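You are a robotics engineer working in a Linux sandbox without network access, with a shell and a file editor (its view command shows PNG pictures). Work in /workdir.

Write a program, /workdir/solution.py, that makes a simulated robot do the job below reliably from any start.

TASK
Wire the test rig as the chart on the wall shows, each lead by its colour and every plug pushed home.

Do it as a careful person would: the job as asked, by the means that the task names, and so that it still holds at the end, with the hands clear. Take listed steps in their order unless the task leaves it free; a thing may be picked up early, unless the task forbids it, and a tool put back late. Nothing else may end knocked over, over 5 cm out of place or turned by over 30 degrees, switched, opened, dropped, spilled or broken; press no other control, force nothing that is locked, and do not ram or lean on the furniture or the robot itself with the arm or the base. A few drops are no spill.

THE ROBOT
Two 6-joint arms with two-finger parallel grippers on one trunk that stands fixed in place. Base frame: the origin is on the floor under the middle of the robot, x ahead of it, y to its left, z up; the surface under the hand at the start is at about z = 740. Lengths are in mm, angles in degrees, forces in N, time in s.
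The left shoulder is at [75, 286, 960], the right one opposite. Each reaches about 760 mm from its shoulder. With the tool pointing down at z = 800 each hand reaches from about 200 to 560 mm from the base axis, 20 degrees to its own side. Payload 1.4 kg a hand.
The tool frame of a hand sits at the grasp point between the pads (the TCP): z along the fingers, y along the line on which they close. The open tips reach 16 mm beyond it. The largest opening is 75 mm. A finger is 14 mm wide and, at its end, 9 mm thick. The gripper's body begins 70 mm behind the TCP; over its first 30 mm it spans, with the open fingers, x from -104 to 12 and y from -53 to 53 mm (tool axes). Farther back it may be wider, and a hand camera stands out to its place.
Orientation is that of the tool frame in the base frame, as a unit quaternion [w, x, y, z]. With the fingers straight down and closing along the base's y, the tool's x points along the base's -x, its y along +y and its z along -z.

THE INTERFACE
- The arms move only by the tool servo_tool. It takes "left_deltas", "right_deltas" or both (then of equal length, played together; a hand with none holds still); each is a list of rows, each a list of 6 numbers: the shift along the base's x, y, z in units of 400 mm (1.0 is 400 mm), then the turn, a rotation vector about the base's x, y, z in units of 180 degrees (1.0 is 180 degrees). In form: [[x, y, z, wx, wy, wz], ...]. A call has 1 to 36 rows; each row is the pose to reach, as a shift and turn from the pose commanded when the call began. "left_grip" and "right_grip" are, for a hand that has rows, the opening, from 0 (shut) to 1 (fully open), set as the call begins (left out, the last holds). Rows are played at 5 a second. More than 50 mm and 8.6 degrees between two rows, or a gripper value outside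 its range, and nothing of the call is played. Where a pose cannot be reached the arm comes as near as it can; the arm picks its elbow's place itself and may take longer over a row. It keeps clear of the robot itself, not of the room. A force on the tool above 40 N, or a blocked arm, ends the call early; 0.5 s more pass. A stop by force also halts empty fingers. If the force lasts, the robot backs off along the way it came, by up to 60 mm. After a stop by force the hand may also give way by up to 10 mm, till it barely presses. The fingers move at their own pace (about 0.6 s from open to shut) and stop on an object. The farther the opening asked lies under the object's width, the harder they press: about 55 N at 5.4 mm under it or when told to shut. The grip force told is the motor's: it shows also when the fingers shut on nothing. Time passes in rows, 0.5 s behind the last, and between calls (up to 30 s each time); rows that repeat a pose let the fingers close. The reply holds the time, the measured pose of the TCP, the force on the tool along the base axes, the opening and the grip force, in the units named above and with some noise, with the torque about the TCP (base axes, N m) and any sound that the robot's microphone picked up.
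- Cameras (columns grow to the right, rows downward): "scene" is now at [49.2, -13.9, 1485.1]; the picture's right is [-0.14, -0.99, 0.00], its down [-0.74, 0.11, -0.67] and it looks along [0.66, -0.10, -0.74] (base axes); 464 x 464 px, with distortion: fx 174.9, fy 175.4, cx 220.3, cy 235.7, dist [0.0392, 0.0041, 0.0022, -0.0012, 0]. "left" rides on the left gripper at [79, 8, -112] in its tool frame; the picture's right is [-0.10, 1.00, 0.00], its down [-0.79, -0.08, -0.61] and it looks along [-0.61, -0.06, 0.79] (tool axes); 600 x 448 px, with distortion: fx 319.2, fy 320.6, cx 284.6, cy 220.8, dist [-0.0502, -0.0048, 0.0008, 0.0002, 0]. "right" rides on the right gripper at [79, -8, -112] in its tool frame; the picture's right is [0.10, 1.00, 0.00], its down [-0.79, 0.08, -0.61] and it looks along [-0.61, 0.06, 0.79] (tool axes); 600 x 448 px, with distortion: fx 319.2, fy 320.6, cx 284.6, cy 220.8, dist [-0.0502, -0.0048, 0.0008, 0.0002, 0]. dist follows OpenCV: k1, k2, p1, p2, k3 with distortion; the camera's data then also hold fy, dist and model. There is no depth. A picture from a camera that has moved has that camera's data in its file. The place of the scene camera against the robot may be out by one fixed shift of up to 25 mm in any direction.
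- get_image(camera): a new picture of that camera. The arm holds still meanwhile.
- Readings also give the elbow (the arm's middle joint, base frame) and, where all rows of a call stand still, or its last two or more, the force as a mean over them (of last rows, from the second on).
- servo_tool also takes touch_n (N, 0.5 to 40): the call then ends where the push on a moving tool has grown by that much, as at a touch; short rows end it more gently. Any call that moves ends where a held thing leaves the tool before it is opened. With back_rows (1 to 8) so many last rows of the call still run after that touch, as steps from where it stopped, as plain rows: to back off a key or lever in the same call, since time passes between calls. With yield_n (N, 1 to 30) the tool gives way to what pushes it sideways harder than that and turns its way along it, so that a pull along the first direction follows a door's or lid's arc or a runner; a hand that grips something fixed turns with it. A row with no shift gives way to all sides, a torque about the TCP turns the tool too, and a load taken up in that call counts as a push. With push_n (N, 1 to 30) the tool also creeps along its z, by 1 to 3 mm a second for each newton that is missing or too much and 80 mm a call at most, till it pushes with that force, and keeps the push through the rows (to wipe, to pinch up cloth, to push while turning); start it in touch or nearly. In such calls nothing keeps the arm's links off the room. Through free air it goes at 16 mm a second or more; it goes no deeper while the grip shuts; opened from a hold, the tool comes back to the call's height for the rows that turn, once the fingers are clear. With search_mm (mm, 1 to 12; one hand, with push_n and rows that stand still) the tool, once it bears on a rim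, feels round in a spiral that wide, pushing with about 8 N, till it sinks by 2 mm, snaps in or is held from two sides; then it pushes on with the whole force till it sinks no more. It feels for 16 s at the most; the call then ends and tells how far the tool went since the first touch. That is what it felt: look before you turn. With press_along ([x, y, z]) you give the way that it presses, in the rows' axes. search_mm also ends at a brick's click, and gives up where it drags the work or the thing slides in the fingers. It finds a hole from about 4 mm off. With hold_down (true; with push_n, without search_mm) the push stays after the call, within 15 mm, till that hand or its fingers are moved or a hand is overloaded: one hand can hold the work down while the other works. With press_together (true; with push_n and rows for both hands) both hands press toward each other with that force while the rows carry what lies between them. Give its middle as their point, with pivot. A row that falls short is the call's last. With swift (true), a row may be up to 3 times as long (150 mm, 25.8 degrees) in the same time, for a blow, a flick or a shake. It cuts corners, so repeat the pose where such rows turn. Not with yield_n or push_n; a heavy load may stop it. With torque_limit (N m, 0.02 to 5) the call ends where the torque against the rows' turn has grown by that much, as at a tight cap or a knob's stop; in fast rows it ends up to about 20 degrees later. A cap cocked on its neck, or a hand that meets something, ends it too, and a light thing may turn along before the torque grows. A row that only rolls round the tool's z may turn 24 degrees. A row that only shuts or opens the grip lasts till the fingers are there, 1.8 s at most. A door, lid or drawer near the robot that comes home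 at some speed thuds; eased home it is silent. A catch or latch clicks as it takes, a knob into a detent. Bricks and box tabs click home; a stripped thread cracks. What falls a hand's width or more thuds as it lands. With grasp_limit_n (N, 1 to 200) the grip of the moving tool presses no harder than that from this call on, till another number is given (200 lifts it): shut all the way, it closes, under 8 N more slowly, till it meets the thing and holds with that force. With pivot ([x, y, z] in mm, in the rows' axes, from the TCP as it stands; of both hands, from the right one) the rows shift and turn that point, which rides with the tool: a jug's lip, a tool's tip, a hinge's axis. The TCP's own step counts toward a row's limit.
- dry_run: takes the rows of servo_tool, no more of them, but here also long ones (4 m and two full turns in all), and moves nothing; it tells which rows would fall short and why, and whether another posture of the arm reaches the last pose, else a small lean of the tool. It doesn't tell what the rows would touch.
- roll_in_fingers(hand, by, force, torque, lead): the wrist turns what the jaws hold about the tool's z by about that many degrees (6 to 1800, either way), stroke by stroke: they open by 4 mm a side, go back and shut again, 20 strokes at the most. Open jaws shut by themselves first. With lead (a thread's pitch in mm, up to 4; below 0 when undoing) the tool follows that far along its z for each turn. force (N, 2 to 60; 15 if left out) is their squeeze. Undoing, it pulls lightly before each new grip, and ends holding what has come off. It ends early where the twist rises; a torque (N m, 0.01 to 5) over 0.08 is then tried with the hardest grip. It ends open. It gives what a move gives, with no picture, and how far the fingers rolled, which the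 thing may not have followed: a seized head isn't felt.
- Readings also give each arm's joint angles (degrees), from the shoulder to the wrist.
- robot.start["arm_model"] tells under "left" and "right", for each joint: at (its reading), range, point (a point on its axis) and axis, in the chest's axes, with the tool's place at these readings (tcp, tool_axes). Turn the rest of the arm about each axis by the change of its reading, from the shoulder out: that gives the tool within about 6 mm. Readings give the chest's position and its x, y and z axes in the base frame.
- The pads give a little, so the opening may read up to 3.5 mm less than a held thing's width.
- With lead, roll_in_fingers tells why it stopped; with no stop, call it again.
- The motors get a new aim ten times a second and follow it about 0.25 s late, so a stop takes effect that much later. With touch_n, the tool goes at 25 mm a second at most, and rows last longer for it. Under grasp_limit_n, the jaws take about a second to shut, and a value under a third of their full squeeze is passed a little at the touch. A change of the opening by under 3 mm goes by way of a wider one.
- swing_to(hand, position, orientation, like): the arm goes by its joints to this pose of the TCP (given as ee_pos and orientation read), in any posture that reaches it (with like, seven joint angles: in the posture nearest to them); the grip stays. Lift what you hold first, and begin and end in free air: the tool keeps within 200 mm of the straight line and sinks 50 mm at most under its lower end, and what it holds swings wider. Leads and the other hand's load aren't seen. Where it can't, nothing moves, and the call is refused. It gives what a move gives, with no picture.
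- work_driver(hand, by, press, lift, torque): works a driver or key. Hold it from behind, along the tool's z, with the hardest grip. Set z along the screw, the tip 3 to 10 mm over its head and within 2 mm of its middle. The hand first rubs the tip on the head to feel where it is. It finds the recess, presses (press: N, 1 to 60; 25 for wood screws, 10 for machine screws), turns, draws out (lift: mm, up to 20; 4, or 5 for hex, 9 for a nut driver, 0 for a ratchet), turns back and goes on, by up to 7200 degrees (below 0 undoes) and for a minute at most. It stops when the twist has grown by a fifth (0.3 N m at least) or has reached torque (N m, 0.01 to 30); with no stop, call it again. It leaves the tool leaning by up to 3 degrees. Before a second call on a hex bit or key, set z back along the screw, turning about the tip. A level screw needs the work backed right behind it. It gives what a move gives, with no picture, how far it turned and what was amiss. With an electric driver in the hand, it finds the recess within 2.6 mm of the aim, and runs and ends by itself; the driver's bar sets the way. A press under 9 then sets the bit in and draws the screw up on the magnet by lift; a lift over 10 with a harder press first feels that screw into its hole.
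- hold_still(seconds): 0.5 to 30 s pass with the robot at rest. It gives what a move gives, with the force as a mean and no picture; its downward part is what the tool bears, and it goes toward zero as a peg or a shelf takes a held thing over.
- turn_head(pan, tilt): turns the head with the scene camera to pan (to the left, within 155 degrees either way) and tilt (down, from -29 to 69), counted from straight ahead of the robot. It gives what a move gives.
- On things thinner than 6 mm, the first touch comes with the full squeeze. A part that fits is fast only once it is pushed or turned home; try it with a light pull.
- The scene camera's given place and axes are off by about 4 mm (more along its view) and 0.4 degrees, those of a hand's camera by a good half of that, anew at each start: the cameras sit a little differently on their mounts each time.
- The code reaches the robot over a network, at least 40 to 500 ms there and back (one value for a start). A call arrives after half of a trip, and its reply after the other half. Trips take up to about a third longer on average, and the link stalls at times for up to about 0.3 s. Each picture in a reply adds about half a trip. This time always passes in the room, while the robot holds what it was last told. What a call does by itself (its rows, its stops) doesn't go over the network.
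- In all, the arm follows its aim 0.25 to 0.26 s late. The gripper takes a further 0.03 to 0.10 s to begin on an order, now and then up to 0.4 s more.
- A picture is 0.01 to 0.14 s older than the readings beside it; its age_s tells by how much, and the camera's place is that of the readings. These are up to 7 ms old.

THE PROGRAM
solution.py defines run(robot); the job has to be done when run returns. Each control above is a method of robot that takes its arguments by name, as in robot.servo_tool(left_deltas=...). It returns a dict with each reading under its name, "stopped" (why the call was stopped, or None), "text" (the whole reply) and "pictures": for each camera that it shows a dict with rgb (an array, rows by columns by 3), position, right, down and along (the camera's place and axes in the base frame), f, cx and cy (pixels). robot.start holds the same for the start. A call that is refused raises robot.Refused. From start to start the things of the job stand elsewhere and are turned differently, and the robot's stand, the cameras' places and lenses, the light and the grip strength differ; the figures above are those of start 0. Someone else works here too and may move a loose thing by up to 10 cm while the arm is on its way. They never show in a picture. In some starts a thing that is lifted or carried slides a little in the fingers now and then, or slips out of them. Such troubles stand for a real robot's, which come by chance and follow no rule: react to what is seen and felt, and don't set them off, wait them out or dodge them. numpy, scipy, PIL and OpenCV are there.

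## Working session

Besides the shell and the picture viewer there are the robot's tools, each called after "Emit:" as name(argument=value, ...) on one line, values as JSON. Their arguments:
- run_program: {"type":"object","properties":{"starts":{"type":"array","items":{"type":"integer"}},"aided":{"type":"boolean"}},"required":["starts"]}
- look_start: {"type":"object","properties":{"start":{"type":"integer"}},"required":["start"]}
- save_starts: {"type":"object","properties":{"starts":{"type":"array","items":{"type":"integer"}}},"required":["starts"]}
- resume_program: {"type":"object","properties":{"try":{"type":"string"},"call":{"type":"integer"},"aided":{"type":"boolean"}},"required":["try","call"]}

Start 0 reads:
clock: 0.0
left_ee_pos: [266.4, 65.0, 1010.9]
left_orientation: [0.004, 0.002, 1.0, 0.001]
left_ft_force: [0.6, 0.7, -0.3]
left_torque: [0.01, -0.01, 0.01]
left_grip_width: 75.3
left_finger_force: 0.1
left_joint angles: [43.4, 16.1, 0.0, 79.1, 84.6, 90.4, 43.2]
left_elbow: [125.4, 235.9, 1214.7]
right_ee_pos: [248.4, -475.2, 1007.8]
right_orientation: [-0.001, 0.002, 1.0, -0.008]
right_ft_force: [-0.7, 0.0, -0.1]
right_torque: [-0.03, 0.04, -0.01]
right_grip_width: 74.8
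right_finger_force: 0.1
right_joint angles: [-36.6, 4.0, 0.0, 94.2, 81.4, 90.8, -36.4]
right_elbow: [91.2, -323.2, 1223.6]
chest position: [0.0, 0.1, 960.1]
chest axes: [[1.0, 0.0004, 0.0], [-0.0004, 1.0, 0.0], [0.0, 0.0, 1.0]]
head pan, tilt: [-8.3, 48.1]
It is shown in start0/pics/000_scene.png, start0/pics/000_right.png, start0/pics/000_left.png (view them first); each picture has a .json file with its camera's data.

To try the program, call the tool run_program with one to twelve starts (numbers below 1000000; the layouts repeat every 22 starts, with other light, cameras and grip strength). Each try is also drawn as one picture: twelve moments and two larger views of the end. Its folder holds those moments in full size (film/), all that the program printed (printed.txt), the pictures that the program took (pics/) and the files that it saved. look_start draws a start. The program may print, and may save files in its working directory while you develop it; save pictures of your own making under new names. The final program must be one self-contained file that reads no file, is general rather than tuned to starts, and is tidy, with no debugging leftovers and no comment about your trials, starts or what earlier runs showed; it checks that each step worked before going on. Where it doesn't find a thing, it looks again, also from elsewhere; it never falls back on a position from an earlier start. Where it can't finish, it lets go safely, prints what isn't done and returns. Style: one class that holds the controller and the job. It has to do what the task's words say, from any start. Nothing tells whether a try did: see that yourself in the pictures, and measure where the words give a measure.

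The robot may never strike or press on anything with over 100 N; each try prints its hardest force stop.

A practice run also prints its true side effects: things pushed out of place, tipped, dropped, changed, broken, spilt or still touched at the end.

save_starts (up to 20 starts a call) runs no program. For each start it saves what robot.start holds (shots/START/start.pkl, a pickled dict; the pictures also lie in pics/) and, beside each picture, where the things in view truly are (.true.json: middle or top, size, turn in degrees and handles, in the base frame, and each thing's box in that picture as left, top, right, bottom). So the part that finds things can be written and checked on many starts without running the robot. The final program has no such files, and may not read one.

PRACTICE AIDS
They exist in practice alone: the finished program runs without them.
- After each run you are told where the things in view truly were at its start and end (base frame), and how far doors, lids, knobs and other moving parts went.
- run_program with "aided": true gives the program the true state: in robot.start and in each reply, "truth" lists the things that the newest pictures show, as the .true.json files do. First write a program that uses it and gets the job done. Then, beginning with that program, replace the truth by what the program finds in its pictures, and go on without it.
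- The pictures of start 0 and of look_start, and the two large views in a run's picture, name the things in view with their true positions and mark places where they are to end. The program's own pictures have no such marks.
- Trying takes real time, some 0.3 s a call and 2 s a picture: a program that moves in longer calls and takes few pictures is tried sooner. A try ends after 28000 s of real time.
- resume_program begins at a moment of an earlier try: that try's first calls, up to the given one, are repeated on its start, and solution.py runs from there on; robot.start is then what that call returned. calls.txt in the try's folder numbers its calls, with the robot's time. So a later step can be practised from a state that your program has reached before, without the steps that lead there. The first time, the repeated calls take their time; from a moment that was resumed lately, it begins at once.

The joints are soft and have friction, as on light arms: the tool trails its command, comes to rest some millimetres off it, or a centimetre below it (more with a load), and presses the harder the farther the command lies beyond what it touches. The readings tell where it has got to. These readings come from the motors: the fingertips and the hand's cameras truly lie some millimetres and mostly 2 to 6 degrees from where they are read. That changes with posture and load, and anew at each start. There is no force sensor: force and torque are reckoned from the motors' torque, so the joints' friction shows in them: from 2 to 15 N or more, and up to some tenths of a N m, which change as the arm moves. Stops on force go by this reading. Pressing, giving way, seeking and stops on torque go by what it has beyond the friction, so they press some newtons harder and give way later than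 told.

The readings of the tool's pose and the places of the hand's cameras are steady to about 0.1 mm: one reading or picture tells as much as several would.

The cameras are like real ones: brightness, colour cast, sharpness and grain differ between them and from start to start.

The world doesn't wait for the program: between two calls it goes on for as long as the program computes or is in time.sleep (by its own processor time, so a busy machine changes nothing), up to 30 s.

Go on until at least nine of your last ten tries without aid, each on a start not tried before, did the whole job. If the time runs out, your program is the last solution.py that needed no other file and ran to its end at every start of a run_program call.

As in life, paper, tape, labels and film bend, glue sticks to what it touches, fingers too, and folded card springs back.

```bash
cd /workdir; ls -laR . | head -50; cat start0/pics/*.json; nproc; free -g; python3 -c "import cv2,scipy,numpy;print(cv2.__version__,scipy.__version__,numpy.__version__)"
```

```text
.:
total 16
drwxr-xr-x  4 agent agent 4096 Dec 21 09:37 .
drwxr-xr-x 22 root  root  4096 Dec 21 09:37 ..
drwxr-xr-x  2 agent agent 4096 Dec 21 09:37 pics
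drwxr-xr-x  3 agent agent 4096 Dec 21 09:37 start0

./pics:
total 8
drwxr-xr-x 2 agent agent 4096 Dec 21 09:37 .
drwxr-xr-x 4 agent agent 4096 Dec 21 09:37 ..

./start0:
total 12
drwxr-xr-x 3 agent agent 4096 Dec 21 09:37 .
drwxr-xr-x 4 agent agent 4096 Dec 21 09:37 ..
drwxr-xr-x 2 agent agent 4096 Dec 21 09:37 pics

./start0/pics:
total 916
drwxr-xr-x 2 agent agent   4096 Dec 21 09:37 .
drwxr-xr-x 3 agent agent   4096 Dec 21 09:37 ..
-rw-r--r-- 1 agent agent    274 Jan  1  1970 000_left.json
-rw-r--r-- 1 agent agent 325533 Jan  1  1970 000_left.png
-rw-r--r-- 1 agent agent    276 Jan  1  1970 000_right.json
-rw-r--r-- 1 agent agent 328543 Jan  1  1970 000_right.png
-rw-r--r-- 1 agent agent    274 Jan  1  1970 000_scene.json
-rw-r--r-- 1 agent agent 254150 Jan  1  1970 000_scene.png
{"position": [185.8, 73.1, 1122.3], "right": [0.1006, 0.995, 0.0032], "down": [0.7825, -0.0812, 0.6173], "along": [0.6144, -0.0597, -0.7868], "f": 319.2, "cx": 284.6, "cy": 220.8, "fy": 320.6, "dist": [-0.0502, -0.0048, 0.0008, 0.0002, 0], "model": "radial", "age_s": 0.052}{"position": [168.7, -480.2, 1120.3], "right": [-0.0929, 0.9956, -0.0138], "down": [0.7895, 0.0821, 0.6083], "along": [0.6067, 0.0456, -0.7936], "f": 319.2, "cx": 284.6, "cy": 220.8, "fy": 320.6, "dist": [-0.0502, -0.0048, 0.0008, 0.0002, 0], "model": "radial", "age_s": 0.03}{"position": [49.2, -13.9, 1485.1], "right": [-0.1445, -0.9895, 0.0], "down": [-0.7366, 0.1075, -0.6677], "along": [0.6607, -0.0965, -0.7444], "f": 174.9, "cx": 220.3, "cy": 235.7, "fy": 175.4, "dist": [0.0392, 0.0041, 0.0022, -0.0012, 0], "model": "radial", "age_s": 0.025}2
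               total        used        free      shared  buff/cache   available
Mem:               3           0           3           0           0           3
Swap:              0           0           0
4.12.0 1.16.1 2.3.5
```

View /workdir/start0/pics/000_scene.png

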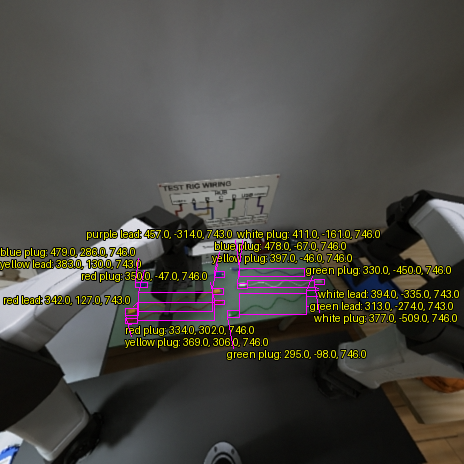

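View /workdir/start0/pics/000_right.png

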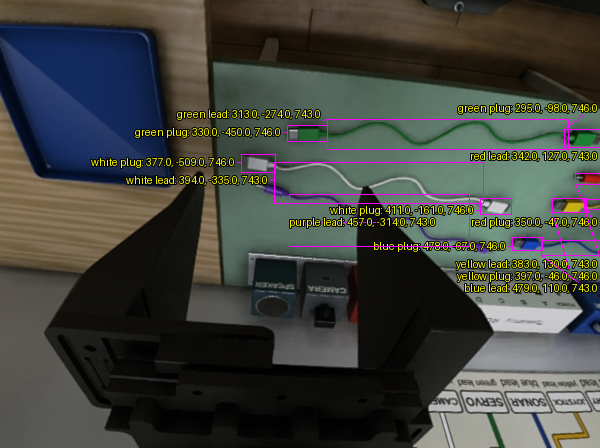

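View /workdir/start0/pics/000_left.png

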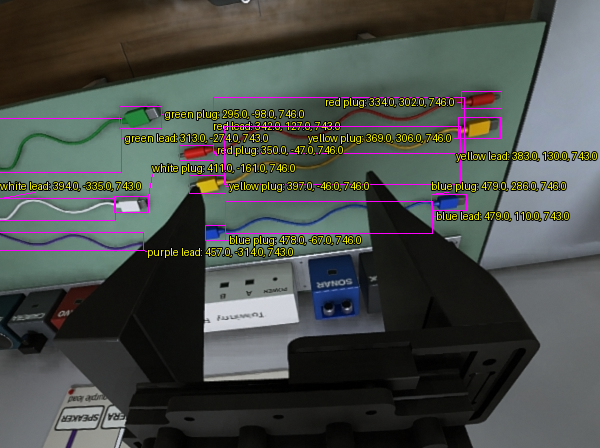

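Emit:
save_starts(starts=[0,1,2,3,4,5,6,7,8,9,10,11,12,13,14,15,16,17,18,19])

```text
shots/0: start.pkl, pics/000_scene.true.json, pics/000_right.true.json, pics/000_left.true.json
shots/1: start.pkl, pics/000_scene.true.json, pics/000_right.true.json, pics/000_left.true.json
shots/2: start.pkl, pics/000_scene.true.json, pics/000_right.true.json, pics/000_left.true.json
shots/3: start.pkl, pics/000_scene.true.json, pics/000_right.true.json, pics/000_left.true.json
shots/4: start.pkl, pics/000_scene.true.json, pics/000_right.true.json, pics/000_left.true.json
shots/5: start.pkl, pics/000_scene.true.json, pics/000_right.true.json, pics/000_left.true.json
shots/6: start.pkl, pics/000_scene.true.json, pics/000_right.true.json, pics/000_left.true.json
shots/7: start.pkl, pics/000_scene.true.json, pics/000_right.true.json, pics/000_left.true.json
shots/8: start.pkl, pics/000_scene.true.json, pics/000_right.true.json, pics/000_left.true.json
shots/9: start.pkl, pics/000_scene.true.json, pics/000_right.true.json, pics/000_left.true.json
shots/10: start.pkl, pics/000_scene.true.json, pics/000_right.true.json, pics/000_left.true.json
shots/11: start.pkl, pics/000_scene.true.json, pics/000_right.true.json, pics/000_left.true.json
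shots/12: start.pkl, pics/000_scene.true.json, pics/000_right.true.json, pics/000_left.true.json
shots/13: start.pkl, pics/000_scene.true.json, pics/000_right.true.json, pics/000_left.true.json
shots/14: start.pkl, pics/000_scene.true.json, pics/000_right.true.json, pics/000_left.true.json
shots/15: start.pkl, pics/000_scene.true.json, pics/000_right.true.json, pics/000_left.true.json
shots/16: start.pkl, pics/000_scene.true.json, pics/000_right.true.json, pics/000_left.true.json
shots/17: start.pkl, pics/000_scene.true.json, pics/000_right.true.json, pics/000_left.true.json
shots/18: start.pkl, pics/000_scene.true.json, pics/000_right.true.json, pics/000_left.true.json
shots/19: start.pkl, pics/000_scene.true.json, pics/000_right.true.json, pics/000_left.true.json
```

Emit:
look_start(start=1)

```text
clock: 0.0
left_ee_pos: [229.8, 146.8, 1034.4]
left_orientation: [0.001, 0.002, 1.0, -0.006]
left_ft_force: [0.9, -0.1, -0.1]
left_torque: [-0.02, 0.02, -0.02]
left_grip_width: 74.9
left_finger_force: 0.0
left_joint angles: [35.4, -1.3, 0.0, 93.4, 87.4, 89.5, 35.2]
left_elbow: [69.1, 288.2, 1222.5]
right_ee_pos: [255.9, -93.1, 1011.0]
right_orientation: [0.0, -0.003, 1.0, 0.005]
right_ft_force: [-0.1, -0.1, 0.4]
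right_torque: [0.01, 0.02, 0.02]
right_grip_width: 75.1
right_finger_force: 0.1
right_joint angles: [40.5, 9.7, 0.0, 87.0, 82.9, 89.5, 40.3]
right_elbow: [106.4, -258.8, 1221.3]
chest position: [-0.0, 0.1, 960.0]
chest axes: [[1.0, 0.0, 0.0], [0.0, 1.0, 0.0], [0.0, 0.0, 1.0]]
head pan, tilt: [0.4, 61.1]
pictures: runs/002_start1/pics/000_scene.png, runs/002_start1/pics/000_right.png, runs/002_start1/pics/000_left.png
```

```bash
cd /workdir; ls shots/0 shots/0/pics runs/*; cat shots/0/pics/000_scene.true.json; echo; python3 -c "
import pickle
d=pickle.load(open('shots/0/start.pkl','rb'))
for k,v in d.items():
    if k=='pictures':
        for c,p in v.items(): print(c,{kk:(vv if kk!='rgb' else vv.shape) for kk,vv in p.items()})
    else: print(k,':',v)
"
```

```text
runs/002_start1:
pics

shots/0:
pics
start.pkl

shots/0/pics:
000_left.json
000_left.png
000_left.true.json
000_right.json
000_right.png
000_right.true.json
000_scene.json
000_scene.png
000_scene.true.json
{"time_s": 0.0, "things": [{"name": "red lead", "centre": [342.0, 127.0, 743.0], "corners": [[335.0, 281.0, 746.0], [349.0, -26.0, 746.0], [349.0, -26.0, 746.0], [335.0, 281.0, 746.0]], "top_z": 746.0, "box": [137, 302, 214, 320]}, {"name": "red plug", "centre": [334.0, 302.0, 746.0], "size": [13.0, 13.0, 46.0], "yaw": 2.0, "tilt": 90, "foot_top_z": [740.0, 753.0], "box": [125, 318, 137, 323]}, {"name": "red plug", "centre": [350.0, -47.0, 746.0], "size": [13.0, 13.0, 46.0], "yaw": -178.0, "tilt": 90, "foot_top_z": [740.0, 753.0], "box": [214, 300, 224, 304]}, {"name": "yellow lead", "centre": [383.0, 130.0, 743.0], "corners": [[371.0, 283.0, 746.0], [396.0, -24.0, 746.0], [396.0, -24.0, 746.0], [371.0, 283.0, 746.0]], "top_z": 746.0, "box": [138, 292, 212, 311]}, {"name": "yellow plug", "centre": [369.0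, 306.0, 746.0], "size": [17.0, 13.0, 49.0], "yaw": 5.0, "tilt": 90, "foot_top_z": [740.0, 753.0], "box": [125, 308, 138, 315]}, {"name": "yellow plug", "centre": [397.0, -46.0, 746.0], "size": [17.0, 13.0, 49.0], "yaw": -175.0, "tilt": 90, "foot_top_z": [740.0, 753.0], "box": [212, 288, 223, 294]}, {"name": "blue lead", "centre": [479.0, 110.0, 743.0], "corners": [[479.0, 263.0, 746.0], [478.0, -45.0, 746.0], [478.0, -45.0, 746.0], [479.0, 263.0, 746.0]], "top_z": 746.0}, {"name": "blue plug", "centre": [479.0, 286.0, 746.0], "size": [17.0, 13.0, 49.0], "yaw": 0.0, "tilt": 90, "foot_top_z": [740.0, 753.0], "box": [135, 282, 147, 287]}, {"name": "blue plug", "centre": [478.0, -67.0, 746.0], "size": [17.0, 13.0, 49.0], "yaw": 180.0, "tilt": 90, "foot_top_z": [740.0, 753.0], "box": [214, 271, 224, 277]}, {"name": "green lead", "centre": [313.0, -274.0, 743.0], "corners": [[297.0, -121.0, 746.0], [328.0, -427.0, 746.0], [328.0, -427.0, 746.0], [297.0, -121.0, 746.0]], "top_z": 746.0, "box": [239, 293, 306, 314]}, {"name": "green plug", "centre": [295.0, -98.0, 746.0], "size": [17.0, 13.0, 49.0], "yaw": 6.0, "tilt": 90, "foot_top_z": [740.0, 753.0], "box": [227, 310, 239, 317]}, {"name": "green plug", "centre": [330.0, -450.0, 746.0], "size": [17.0, 13.0, 49.0], "yaw": -174.0, "tilt": 90, "foot_top_z": [740.0, 753.0], "box": [306, 290, 318, 296]}, {"name": "white lead", "centre": [394.0, -335.0, 743.0], "corners": [[379.0, -488.0, 746.0], [379.0, -488.0, 746.0], [409.0, -182.0, 746.0], [409.0, -182.0, 746.0]], "top_z": 746.0, "box": [247, 280, 314, 287]}, {"name": "white plug", "centre": [411.0, -161.0, 746.0], "size": [17.0, 13.0, 45.0], "yaw": -6.0, "tilt": 90, "foot_top_z": [740.0, 753.0], "box": [237, 283, 247, 288]}, {"name": "white plug", "centre": [377.0, -509.0, 746.0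], "size": [17.0, 13.0, 45.0], "yaw": 174.0, "tilt": 90, "foot_top_z": [740.0, 753.0], "box": [314, 279, 324, 284]}, {"name": "purple lead", "centre": [457.0, -314.0, 743.0], "corners": [[423.0, -465.0, 746.0], [423.0, -465.0, 746.0], [491.0, -164.0, 746.0], [491.0, -164.0, 746.0]], "top_z": 746.0, "box": [239, 268, 304, 276]}]}
stopped : None
text : clock: 0.0
left_ee_pos: [266.4, 65.0, 1010.9]
left_orientation: [0.004, 0.002, 1.0, 0.001]
left_ft_force: [0.6, 0.7, -0.3]
left_torque: [0.01, -0.01, 0.01]
left_grip_width: 75.3
left_finger_force: 0.1
left_joint angles: [43.4, 16.1, 0.0, 79.1, 84.6, 90.4, 43.2]
left_elbow: [125.4, 235.9, 1214.7]
right_ee_pos: [248.4, -475.2, 1007.8]
right_orientation: [-0.001, 0.002, 1.0, -0.008]
right_ft_force: [-0.7, 0.0, -0.1]
right_torque: [-0.03, 0.04, -0.01]
right_grip_width: 74.8
right_finger_force: 0.1
right_joint angles: [-36.6, 4.0, 0.0, 94.2, 81.4, 90.8, -36.4]
right_elbow: [91.2, -323.2, 1223.6]
chest position: [0.0, 0.1, 960.1]
chest axes: [[1.0, 0.0004, 0.0], [-0.0004, 1.0, 0.0], [0.0, 0.0, 1.0]]
head pan, tilt: [-8.3, 48.1]
clock : 0.0
left_ee_pos : [266.4, 65.0, 1010.9]
left_orientation : [0.004, 0.002, 1.0, 0.001]
left_ft_force : [0.6, 0.7, -0.3]
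left_torque : [0.01, -0.01, 0.01]
left_grip_width : 75.3
left_finger_force : 0.1
left_joint angles : [43.4, 16.1, 0.0, 79.1, 84.6, 90.4, 43.2]
left_elbow : [125.4, 235.9, 1214.7]
right_ee_pos : [248.4, -475.2, 1007.8]
right_orientation : [-0.001, 0.002, 1.0, -0.008]
right_ft_force : [-0.7, 0.0, -0.1]
right_torque : [-0.03, 0.04, -0.01]
right_grip_width : 74.8
right_finger_force : 0.1
right_joint angles : [-36.6, 4.0, 0.0, 94.2, 81.4, 90.8, -36.4]
right_elbow : [91.2, -323.2, 1223.6]
chest position : [0.0, 0.1, 960.1]
chest axes : [[1.0, 0.0004, 0.0], [-0.0004, 1.0, 0.0], [0.0, 0.0, 1.0]]
head pan, tilt : [-8.3, 48.1]
scene {'position': array([  49.2,  -13.9, 1485.1]), 'right': array([-0.1445, -0.9895,  0.    ]), 'down': array([-0.7366,  0.1075, -0.6677]), 'along': array([ 0.6607, -0.0965, -0.7444]), 'f': 174.9, 'cx': 220.3, 'cy': 235.7, 'fy': 175.4, 'dist': array([ 0.0392,  0.0041,  0.0022, -0.0012,  0.    ]), 'model': 'radial', 'age_s': 0.025, 'rgb': (464, 464, 3)}
right {'position': array([ 168.7, -480.2, 1120.3]), 'right': array([-0.0929,  0.9956, -0.0138]), 'down': array([0.7895, 0.0821, 0.6083]), 'along': array([ 0.6067,  0.0456, -0.7936]), 'f': 319.2, 'cx': 284.6, 'cy': 220.8, 'fy': 320.6, 'dist': array([-0.0502, -0.0048,  0.0008,  0.0002,  0.    ]), 'model': 'radial', 'age_s': 0.03, 'rgb': (448, 600, 3)}
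left {'position': array([ 185.8,   73.1, 1122.3]), 'right': array([0.1006, 0.995 , 0.0032]), 'down': array([ 0.7825, -0.0812,  0.6173]), 'along': array([ 0.6144, -0.0597, -0.7868]), 'f': 319.2, 'cx': 284.6, 'cy': 220.8, 'fy': 320.6, 'dist': array([-0.0502, -0.0048,  0.0008,  0.0002,  0.    ]), 'model': 'radial', 'age_s': 0.052, 'rgb': (448, 600, 3)}
arm_model : {'left': {'at': [43.41, 16.06, 0.0, 79.09, 84.58, 90.39, 43.22], 'range': [[-148.0, 173.0], [-88.0, 118.0], [0.0, 0.0], [2.0, 175.0], [-88.0, 88.0], [2.0, 178.0], [-118.0, 118.0]], 'point': [[60.0, 300.0, -40.9], [74.5, 286.2, 0.0], [74.5, 286.2, 0.0], [127.6, 236.1, 253.7], [308.8, 64.7, 291.5], [337.7, 37.3, 217.7], [309.3, 64.5, 182.2]], 'axis': [[0.0, 0.0, -1.0], [0.6872, 0.7265, 0.0], [0.0, 0.0, 0.0], [0.6872, 0.7265, 0.0], [0.6872, 0.7265, 0.0], [0.7265, -0.6871, 0.0049], [-0.0082, -0.0016, 1.0]], 'slides': [False, False, False, False, False, False, False], 'tcp': [266.4, 64.9, 50.8], 'tool_axes': [[-1.0, 0.0033, -0.0082], [0.0033, 1.0, 0.0016], [0.0082, 0.0016, -1.0]]}, 'right': {'at': [-36.63, 3.97, 0.0, 94.21, 81.41, 90.77, -36.36], 'range': [[-148.0, 173.0], [-88.0, 118.0], [0.0, 0.0], [2.0, 175.0], [-88.0, 88.0], [2.0, 178.0], [-118.0, 118.0]], 'point': [[60.0, -300.0, -40.9], [76.1, -311.9, 0.0], [76.1, -311.9, 0.0], [90.7, -322.8, 263.4], [292.2, -472.6, 287.9], [324.3, -496.5, 214.2], [292.5, -473.4, 178.6]], 'axis': [[0.0, 0.0, 1.0], [0.5966, 0.8026, 0.0], [0.0, 0.0, 0.0], [0.5966, 0.8026, 0.0], [0.5966, 0.8026, 0.0], [-0.8025, 0.5966, -0.0073], [-0.0022, -0.0152, -0.9999]], 'slides': [False, False, False, False, False, False, False], 'tcp': [248.3, -475.2, 47.7], 'tool_axes': [[-1.0, 0.0046, 0.0021], [0.0046, 0.9999, -0.0152], [-0.0022, -0.0152, -0.9999]]}}
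```

View /workdir/runs/002_start1/pics/000_scene.png

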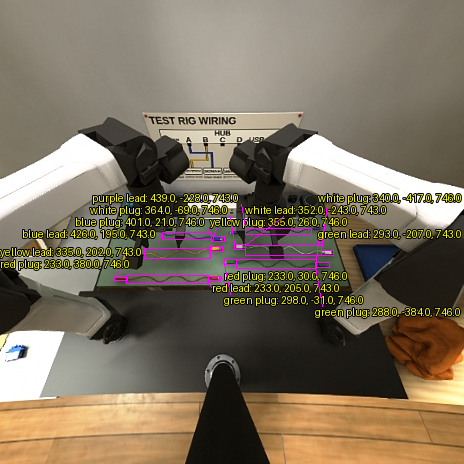

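```bash
cd /workdir; mkdir -p tmp; cat > tools.py <<'E'
import cv2, numpy as np, pickle, json
def mont(ims, cols, scale=1):
    h=max(i.shape[0] for i in ims); w=max(i.shape[1] for i in ims)
    rows=(len(ims)+cols-1)//cols
    M=np.zeros((rows*h,cols*w,3),np.uint8)
    for k,i in enumerate(ims):
        if i.ndim==2: i=np.dstack([i]*3)
        M[k//cols*h:k//cols*h+i.shape[0],k%cols*w:k%cols*w+i.shape[1]]=i
    if scale!=1: M=cv2.resize(M,None,fx=scale,fy=scale,interpolation=cv2.INTER_CUBIC if scale>1 else cv2.INTER_AREA)
    return M
E
python3 -c "
from tools import *
a=[cv2.imread(f'shots/0/pics/000_{c}.png')[::-1,::-1] for c in ('left','right')]
cv2.imwrite('tmp/a.png',mont(a,1,2))
a=[cv2.imread(f'shots/{s}/pics/000_scene.png')[70:350,60:400] for s in range(20)]
cv2.imwrite('tmp/b.png',mont(a,5,1.15))
"
```

```text
(no output)
```

View /workdir/tmp/a.png

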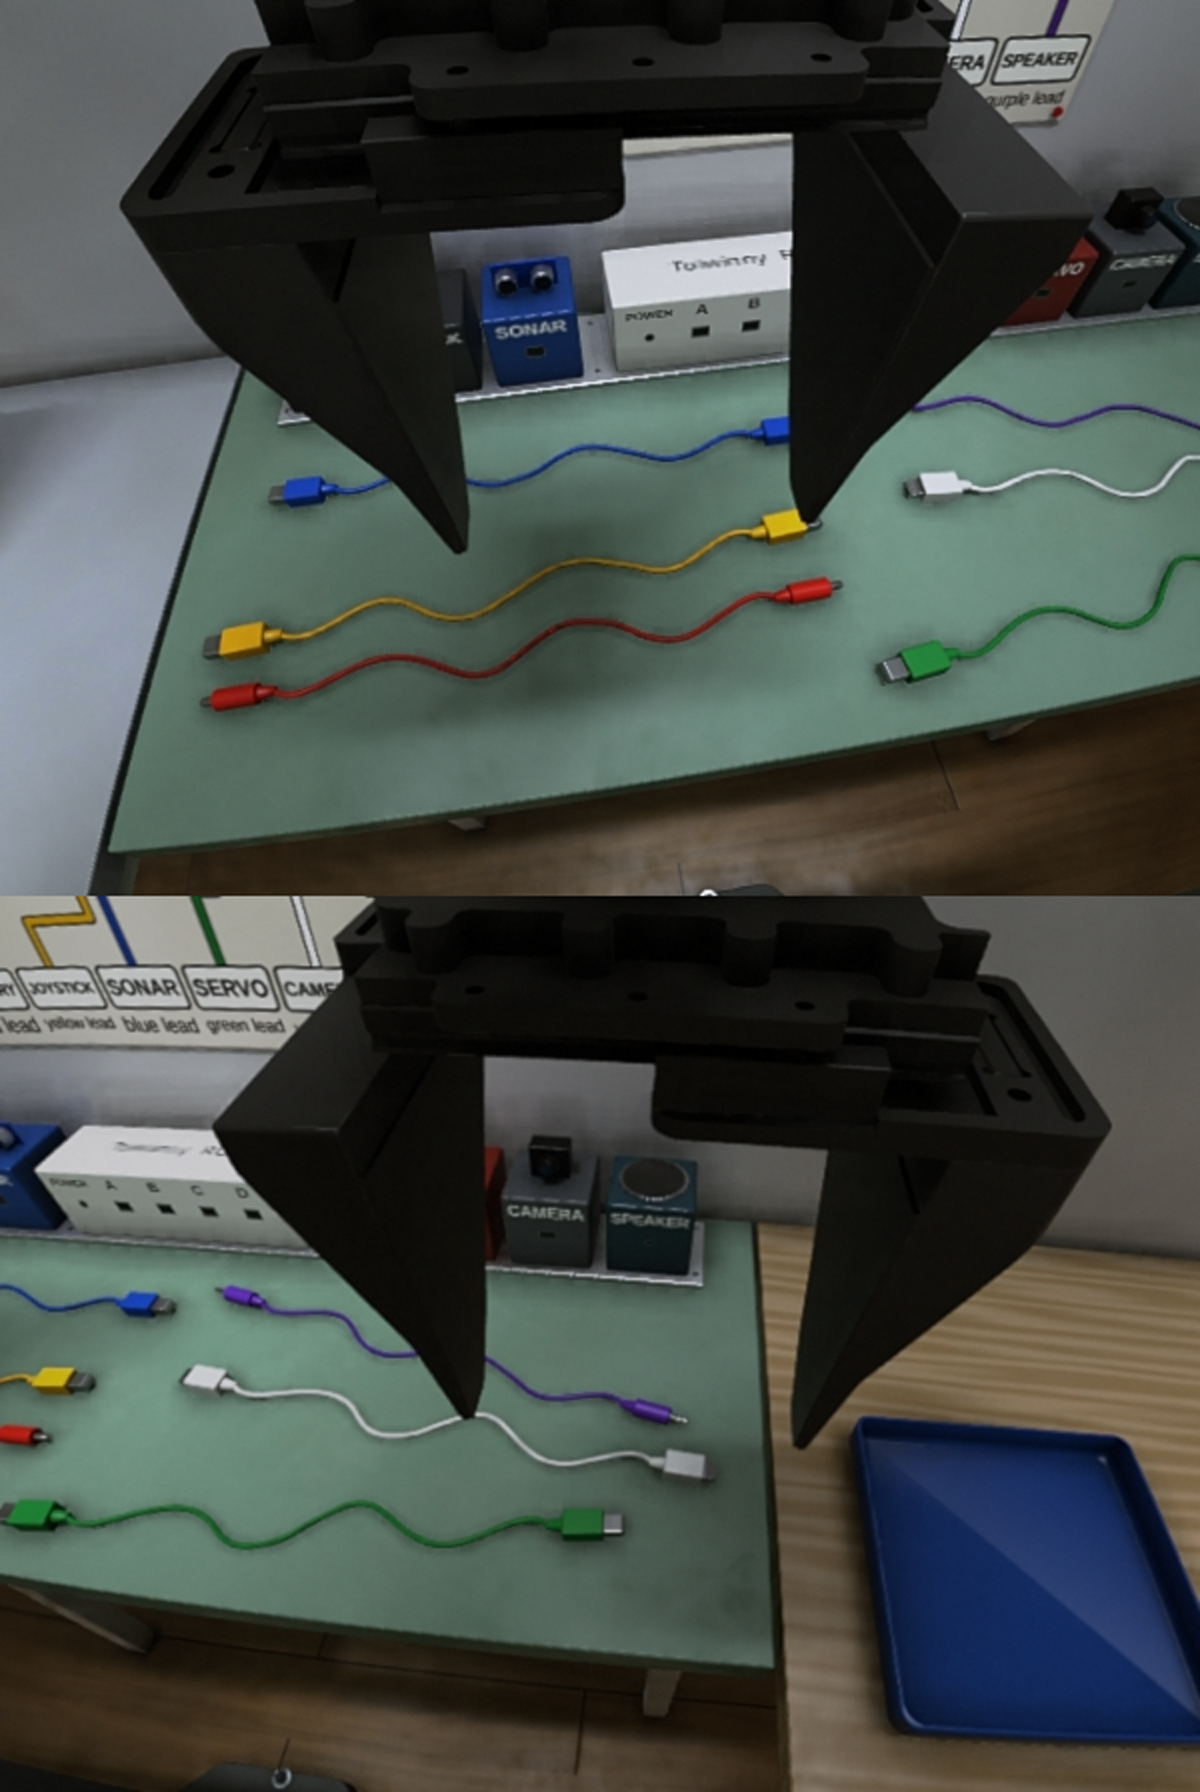

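View /workdir/tmp/b.png

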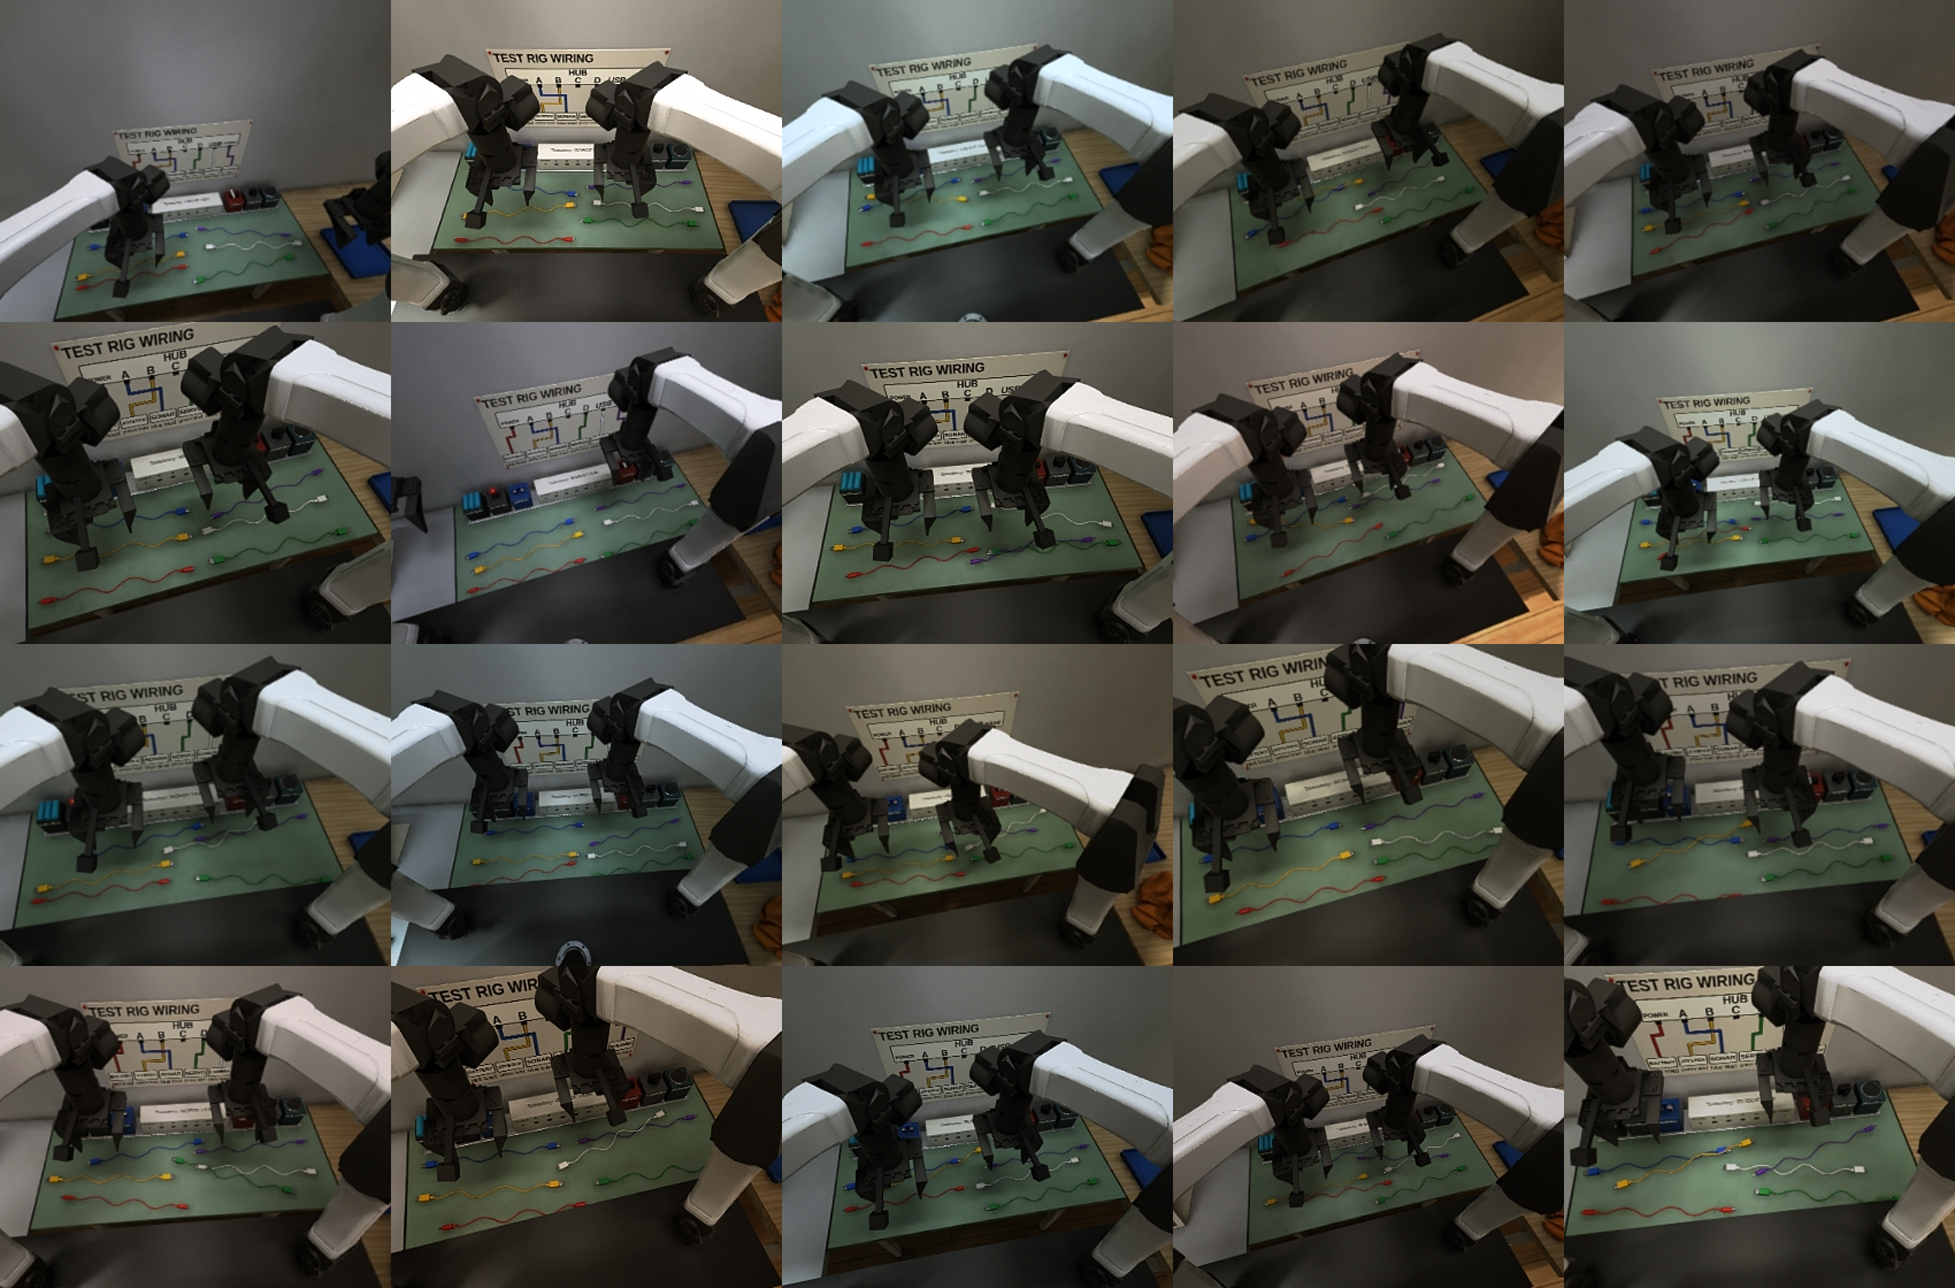

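Emit:
save_starts(starts=[20,21,22,23,44,45])

```text
shots/20: start.pkl, pics/000_scene.true.json, pics/000_right.true.json, pics/000_left.true.json
shots/21: start.pkl, pics/000_scene.true.json, pics/000_right.true.json, pics/000_left.true.json
shots/22: start.pkl, pics/000_scene.true.json, pics/000_right.true.json, pics/000_left.true.json
shots/23: start.pkl, pics/000_scene.true.json, pics/000_right.true.json, pics/000_left.true.json
shots/44: start.pkl, pics/000_scene.true.json, pics/000_right.true.json, pics/000_left.true.json
shots/45: start.pkl, pics/000_scene.true.json, pics/000_right.true.json, pics/000_left.true.json
```

```bash
cd /workdir; python3 -c "
import json,pickle
names=set()
for s in range(20):
    T={}
    for c in ('scene','left','right'):
        for t in json.load(open(f'shots/{s}/pics/000_{c}.true.json'))['things']:
            names.add(t['name'])
            if 'plug' in t['name']: T[(t['name'],tuple(t['centre']))]=t
    print(s,' | '.join(f\"{k[0][:3]} {k[1][0]:.0f},{k[1][1]:.0f},{k[1][2]:.0f} {t['yaw']:.0f}\" for k,t in sorted(T.items())))
print(names)
for k,t in T.items(): print(t)
"
```

```text
0 blu 478,-67,746 180 | blu 479,286,746 0 | gre 295,-98,746 6 | gre 330,-450,746 -174 | red 334,302,746 2 | red 350,-47,746 -178 | whi 377,-509,746 174 | whi 411,-161,746 -6 | yel 369,306,746 5 | yel 397,-46,746 -175
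1 blu 401,21,746 172 | blu 452,370,746 -8 | gre 288,-384,746 178 | gre 298,-31,746 -2 | red 233,30,746 -180 | red 233,380,746 0 | whi 340,-417,746 176 | whi 364,-69,746 -4 | yel 316,377,746 6 | yel 355,26,746 -174
2 blu 405,302,746 6 | blu 450,-47,746 -173 | gre 251,-125,746 5 | gre 284,-477,746 -175 | red 249,-52,746 177 | red 268,297,746 -3 | whi 354,-491,746 178 | whi 369,-142,746 -2 | yel 362,-58,746 166 | yel 447,284,746 -12
3 blu 375,254,746 11 | blu 442,-92,746 -169 | gre 257,-204,746 0 | gre 260,-557,746 -180 | red 299,159,746 1 | red 303,-191,746 -179 | whi 338,-129,746 0 | whi 340,-478,746 -180 | yel 441,-169,746 175 | yel 469,182,746 -5
4 blu 403,-83,746 176 | blu 425,269,746 -4 | gre 248,-166,746 9 | gre 306,-514,746 -171 | red 267,241,746 9 | red 323,-104,746 -171 | whi 343,-169,746 3 | whi 361,-517,746 -177 | yel 354,260,746 1 | yel 360,-93,746 -179
5 blu 409,-110,746 174 | blu 447,241,746 -6 | gre 235,-517,746 178 | gre 246,-164,746 -2 | red 242,-81,746 177 | red 260,268,746 -3 | whi 331,-162,746 2 | whi 340,-511,746 -178 | yel 331,-94,746 175 | yel 363,258,746 -5
6 blu 325,258,746 5 | blu 355,-93,746 -175 | gre 196,-181,746 5 | gre 226,-533,746 -175 | red 204,-87,746 179 | red 210,263,746 -1 | whi 296,-576,746 178 | whi 311,-228,746 -2 | yel 269,241,746 4 | yel 295,-111,746 -176
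7 blu 409,320,746 6 | blu 447,-31,746 -174 | gre 285,-454,746 179 | gre 291,-101,746 -1 | red 266,312,746 6 | red 304,-36,746 -174 | whi 346,-458,746 163 | whi 449,-124,746 -17 | yel 340,12,746 178 | yel 354,364,746 -2
8 blu 401,262,746 1 | blu 448,-90,746 -177 | gre 252,-214,746 8 | gre 300,-564,746 -172 | red 239,161,746 10 | red 300,-183,746 -170 | whi 438,-183,746 6 | whi 473,-530,746 -174 | yel 355,-87,746 174 | yel 461,245,746 -16
9 blu 441,7,746 173 | blu 484,357,746 -7 | gre 321,-460,746 177 | gre 341,-108,746 -3 | red 329,278,746 37 | red 403,-43,746 174 | whi 495,-456,746 177 | whi 515,-108,746 -3 | yel 367,-2,746 178 | yel 383,347,746 -3
10 blu 364,233,746 9 | blu 418,-116,746 -171 | gre 189,-453,746 171 | gre 245,-104,746 -9 | red 248,359,746 1 | red 251,9,746 -179 | whi 347,-14,746 12 | whi 417,-356,746 -168 | yel 281,350,746 4 | yel 304,-2,746 -176
11 blu 394,298,746 1 | blu 401,-55,746 -179 | gre 188,-99,746 8 | gre 237,-448,746 -172 | pur 313,-97,746 12 | red 243,-12,746 -171 | whi 265,-89,746 3 | whi 284,-437,746 -177 | yel 277,-20,746 180 | yel 277,333,746 0
12 blu 411,-28,746 178 | blu 422,325,746 -2 | gre 339,-468,746 179 | gre 346,-115,746 -1 | red 298,-50,746 175 | red 326,299,746 -5 | whi 394,-99,746 19 | whi 506,-429,746 -161 | yel 364,-22,746 -180 | yel 364,331,746 0
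13 blu 391,293,746 1 | blu 396,-59,746 -179 | gre 256,-159,746 -8 | pur 366,-156,746 2 | red 210,-136,746 178 | red 224,214,746 -2 | whi 253,-507,746 170 | whi 313,-163,746 -10 | yel 275,283,746 4 | yel 299,-69,746 -176
14 blu 354,-12,746 177 | blu 387,339,746 -5 | gre 228,-93,746 4 | gre 252,-446,746 -176 | red 186,1,746 176 | red 211,349,746 -4 | whi 303,-57,746 1 | whi 308,-406,746 -179 | yel 312,285,746 16 | yel 408,-55,746 -164
15 blu 409,256,746 9 | blu 463,-93,746 -171 | gre 268,-351,746 159 | gre 394,-21,746 -21 | red 238,-23,746 171 | red 292,322,746 -9 | whi 324,-442,746 173 | whi 366,-96,746 -7 | yel 337,21,746 177 | yel 355,373,746 -3
16 blu 387,-52,746 176 | blu 410,300,746 -4 | gre 243,-167,746 -4 | pur 382,-144,746 1 | red 194,-90,746 176 | red 219,259,746 -4 | whi 317,-69,746 16 | whi 415,-403,747 -163 | yel 267,-34,746 173 | yel 313,316,746 -7
17 blu 443,316,746 6 | blu 481,-35,746 -174 | gre 293,-129,746 5 | gre 325,-481,746 -175 | red 364,310,746 2 | red 374,-40,746 -178 | whi 370,-106,746 7 | whi 412,-452,746 -173 | yel 421,205,746 15 | yel 514,-135,746 -165
18 blu 453,138,746 3 | blu 472,-215,746 -177 | gre 244,-150,746 8 | gre 295,-499,746 -172 | red 304,-195,746 178 | red 314,154,746 -2 | whi 355,-215,746 11 | whi 442,-552,746 -166 | yel 333,239,746 3 | yel 350,-114,746 -177
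19 blu 356,368,746 4 | blu 381,16,746 -176 | gre 189,-432,746 171 | gre 248,-84,746 -9 | red 210,15,746 174 | red 244,363,746 -6 | whi 281,-351,746 173 | whi 327,-5,746 -7 | yel 310,287,746 15 | yel 399,-55,746 -165
{'blue lead', 'blue plug', 'purple lead', 'white lead', 'red lead', 'yellow plug', 'green plug', 'yellow lead', 'white plug', 'green lead', 'red plug', 'purple plug'}
{'name': 'red plug', 'centre': [244.0, 363.0, 746.0], 'size': [13.0, 13.0, 46.0], 'yaw': -6.0, 'tilt': 90, 'foot_top_z': [740.0, 753.0]}
{'name': 'red plug', 'centre': [210.0, 15.0, 746.0], 'size': [13.0, 13.0, 46.0], 'yaw': 174.0, 'tilt': 90, 'foot_top_z': [740.0, 753.0], 'box': [416, -28, 461, -6]}
{'name': 'yellow plug', 'centre': [310.0, 287.0, 746.0], 'size': [17.0, 13.0, 49.0], 'yaw': 15.0, 'tilt': 90, 'foot_top_z': [740.0, 753.0], 'box': [592, 99, 613, 119]}
{'name': 'yellow plug', 'centre': [399.0, -55.0, 746.0], 'size': [17.0, 13.0, 49.0], 'yaw': -165.0, 'tilt': 90, 'foot_top_z': [740.0, 753.0], 'box': [319, 143, 358, 162]}
{'name': 'blue plug', 'centre': [356.0, 368.0, 746.0], 'size': [17.0, 13.0, 49.0], 'yaw': 4.0, 'tilt': 90, 'foot_top_z': [740.0, 753.0]}
{'name': 'blue plug', 'centre': [381.0, 16.0, 746.0], 'size': [17.0, 13.0, 49.0], 'yaw': -176.0, 'tilt': 90, 'foot_top_z': [740.0, 753.0], 'box': [376, 136, 415, 152]}
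{'name': 'green plug', 'centre': [248.0, -84.0, 746.0], 'size': [17.0, 13.0, 49.0], 'yaw': -9.0, 'tilt': 90, 'foot_top_z': [740.0, 753.0], 'box': [310, 4, 359, 29]}
{'name': 'green plug', 'centre': [189.0, -432.0, 746.0], 'size': [17.0, 13.0, 49.0], 'yaw': 171.0, 'tilt': 90, 'foot_top_z': [740.0, 753.0]}
{'name': 'white plug', 'centre': [327.0, -5.0, 746.0], 'size': [17.0, 13.0, 45.0], 'yaw': -7.0, 'tilt': 90, 'foot_top_z': [740.0, 753.0], 'box': [371, 89, 410, 110]}
{'name': 'white plug', 'centre': [281.0, -351.0, 746.0], 'size': [17.0, 13.0, 45.0], 'yaw': 173.0, 'tilt': 90, 'foot_top_z': [740.0, 753.0], 'box': [57, 27, 103, 52]}
```

```bash
cd /workdir; cat > base.py <<'E'
import numpy as np, pickle
from scipy.spatial.transform import Rotation as Rot
def quat(q): return Rot.from_quat([q[1],q[2],q[3],q[0]]).as_matrix()
DOWN=np.diag([-1.,1,-1])
def ori(yaw=0,pitch=0,roll=0):
    # pitch>0: fingers point ahead
    return Rot.from_euler('z',yaw,degrees=True).as_matrix()@Rot.from_euler('x',roll,degrees=True).as_matrix()@Rot.from_euler('y',-pitch,degrees=True).as_matrix()@DOWN
class B:
    def __init__(s,robot):
        s.r=robot; s.last=robot.start
        s.cmd={h:(np.array(s.last[h+'_ee_pos']),quat(s.last[h+'_orientation'])) for h in('left','right')}
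    def pose(s,h): return np.array(s.last[h+'_ee_pos']),quat(s.last[h+'_orientation'])
    def move(s,goals,step=40,turn=7,hold=1,**kw):
        n=1;D={}
        for h,(p,R) in goals.items():
            p0,R0=s.cmd[h]; d=np.array(p,float)-p0; w=Rot.from_matrix(R@R0.T).as_rotvec(degrees=True)
            D[h]=(d,w); n=max(n,int(np.ceil(np.linalg.norm(d)/step)),int(np.ceil(np.linalg.norm(w)/turn)))
        a={h+'_deltas':[list(map(float,np.r_[d/400,w/180]*min(1,(i+1)/n))) for i in range(n+hold)] for h,(d,w) in D.items()}
        s.last=s.r.servo_tool(**a,**kw)
        for h,(p,R) in goals.items(): s.cmd[h]=(np.array(p,float),R)
        return s.last
E
cat base.py > solution.py; cat >> solution.py <<'E'
def run(robot):
    b=B(robot)
    r=b.move({'left':([250,480,1000],ori()),'right':([250,-480,1000],ori())})
    print(r['text'], list(r['pictures']), list(r))
    r=robot.turn_head(pan=0,tilt=45); print(r['text'], list(r['pictures']))
    r=robot.get_image(camera='scene'); print(r['text'], list(r['pictures']),list(r))
    for p,o in [([350,0,950],ori(0,30)),([380,150,850],ori(0,0)),([400,150,800],ori(0,30)),([400,0,800],ori(0,30)),([400,-60,800],ori(0,0))]:
        r=b.move({'left':(p,o)},left_grip=1.0); print(p,r['text'], list(r['pictures']))
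        if 'left' not in r['pictures']: robot.get_image(camera='left')
    b.move({'left':([250,480,1000],ori())})
    for p,o in [([380,-200,850],ori(0,0)),([400,-150,800],ori(0,30)),([400,-280,800],ori(0,30))]:
        r=b.move({'right':(p,o)}); print(p,r['text'], list(r['pictures']))
        if 'right' not in r['pictures']: robot.get_image(camera='right')
E
```

```text
(no output)
```

Emit:
run_program(starts=[0], aided=true)

```text
start 0: the program ran to its end; ended at 26 s after 20 calls; force stops 0; side effects: none; picture: runs/004_start0/film.png
truly, at the start (base frame, mm): red lead middle [342.0, 127.0, 743.0]; red plug middle [334.0, 302.0, 746.0], turned 2.0 degrees; red plug middle [350.0, -47.0, 746.0], turned -178.0 degrees; yellow lead middle [383.0, 130.0, 743.0]; yellow plug middle [369.0, 306.0, 746.0], turned 5.0 degrees; yellow plug middle [397.0, -46.0, 746.0], turned -175.0 degrees; blue lead middle [479.0, 110.0, 743.0]; blue plug middle [479.0, 286.0, 746.0], turned 0.0 degrees; blue plug middle [478.0, -67.0, 746.0], turned 180.0 degrees; green lead middle [313.0, -274.0, 743.0]; green plug middle [295.0, -98.0, 746.0], turned 6.0 degrees; green plug middle [330.0, -450.0, 746.0], turned -174.0 degrees; white lead middle [394.0, -335.0, 743.0]; white plug middle [411.0, -161.0, 746.0], turned -6.0 degrees; white plug middle [377.0, -509.0, 746.0], turned 174.0 degrees; purple lead middle [457.0, -314.0, 743.0]
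truly, at the end (base frame, mm): red lead middle [342.0, 127.0, 743.0]; red plug middle [334.0, 302.0, 746.0], turned 2.0 degrees; red plug middle [350.0, -47.0, 746.0], turned -178.0 degrees; yellow lead middle [383.0, 130.0, 743.0]; yellow plug middle [369.0, 306.0, 746.0], turned 5.0 degrees; yellow plug middle [397.0, -46.0, 746.0], turned -175.0 degrees; blue lead middle [479.0, 110.0, 743.0]; blue plug middle [479.0, 286.0, 746.0], turned 0.0 degrees; blue plug middle [478.0, -67.0, 746.0], turned 180.0 degrees; green lead middle [313.0, -274.0, 743.0]; green plug middle [295.0, -98.0, 746.0], turned 6.0 degrees; green plug middle [330.0, -450.0, 746.0], turned -174.0 degrees; white lead middle [394.0, -335.0, 743.0]; white plug middle [411.0, -161.0, 746.0], turned -6.0 degrees; white plug middle [377.0, -509.0, 746.0], turned 174.0 degrees; purple lead middle [457.0, -314.0, 743.0]
 0.0, 0.0], [0.0, 1.0, 0.0], [0.0, 0.0, 1.0]]
head pan, tilt: [-0.1, 45.1] []
[380, -200, 850] clock: 21.9
left_ee_pos: [248.5, 479.5, 1000.0]
left_orientation: [-0.003, 0.0, 1.0, 0.004]
left_ft_force: [-1.9, -2.1, -2.5]
left_torque: [0.07, 0.04, 0.03]
left_grip_width: 75.3
left_finger_force: 0.1
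left_joint angles: [-37.3, 4.7, 0.0, 95.3, 80.0, 90.6, -37.3]
left_elbow: [92.1, 324.2, 1222.3]
right_ee_pos: [376.9, -202.4, 851.5]
right_orientation: [-0.003, -0.002, 1.0, 0.004]
right_ft_force: [-4.8, -2.0, -0.4]
right_torque: [0.04, 0.02, 0.07]
right_grip_width: 74.8
right_finger_force: 0.1
right_joint angles: [14.9, 28.0, 0.0, 99.6, 52.7, 89.5, 14.8]
right_elbow: [199.7, -263.0, 1191.6]
right joints allow a turn about the tool's z of: [100.0, -140.0]
chest position: [0.0, 0.1, 960.1]
chest axes: [[1.0, 0.0, 0.0], [0.0, 1.0, 0.0], [0.0, 0.0, 1.0]]
head pan, tilt: [-0.1, 45.1] []
[400, -150, 800] clock: 23.8
left_ee_pos: [248.6, 479.5, 1000.1]
left_orientation: [-0.003, 0.0, 1.0, 0.004]
left_ft_force: [-2.2, -3.6, -2.2]
left_torque: [0.09, 0.04, 0.04]
left_grip_width: 75.3
left_finger_force: 0.2
left_joint angles: [-37.3, 4.7, 0.0, 95.2, 80.0, 90.6, -37.3]
left_elbow: [92.1, 324.2, 1222.3]
right_ee_pos: [400.0, -150.7, 797.9]
right_orientation: [0.252, -0.001, 0.968, 0.0]
right_ft_force: [5.4, 1.3, -1.1]
right_torque: [0.0, 0.1, 0.0]
right_grip_width: 74.8
right_finger_force: 0.1
right_joint angles: [26.7, 21.7, 0.0, 125.9, 5.9, 102.6, 23.6]
right_elbow: [163.4, -247.9, 1205.2]
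right joints allow a turn about the tool's z of: [90.0, -150.0]
chest position: [0.0, 0.1, 960.1]
chest axes: [[1.0, 0.0, 0.0], [0.0, 1.0, 0.0], [0.0, 0.0, 1.0]]
head pan, tilt: [-0.1, 45.1] []
[400, -280, 800] clock: 25.5
left_ee_pos: [248.7, 479.6, 1000.2]
left_orientation: [-0.003, 0.0, 1.0, 0.005]
left_ft_force: [-2.9, -3.0, -1.9]
left_torque: [0.11, 0.0, 0.03]
left_grip_width: 75.3
left_finger_force: 0.1
left_joint angles: [-37.3, 4.7, 0.0, 95.2, 80.0, 90.6, -37.4]
left_elbow: [92.1, 324.2, 1222.3]
right_ee_pos: [402.2, -279.0, 795.9]
right_orientation: [0.255, 0.003, 0.967, -0.003]
right_ft_force: [3.9, 1.7, -2.0]
right_torque: [-0.04, 0.1, -0.09]
right_grip_width: 74.8
right_finger_force: 0.0
right_joint angles: [4.2, 16.2, 0.0, 135.4, -1.0, 92.5, 3.8]
right_elbow: [153.1, -294.7, 1213.3]
right joints allow a turn about the tool's z of: [120.0, -120.0]
chest position: [0.0, 0.1, 960.1]
chest axes: [[1.0, 0.0, 0.0], [0.0, 1.0, 0.0], [0.0, 0.0, 1.0]]
head pan, tilt: [-0.1, 45.1] []
```

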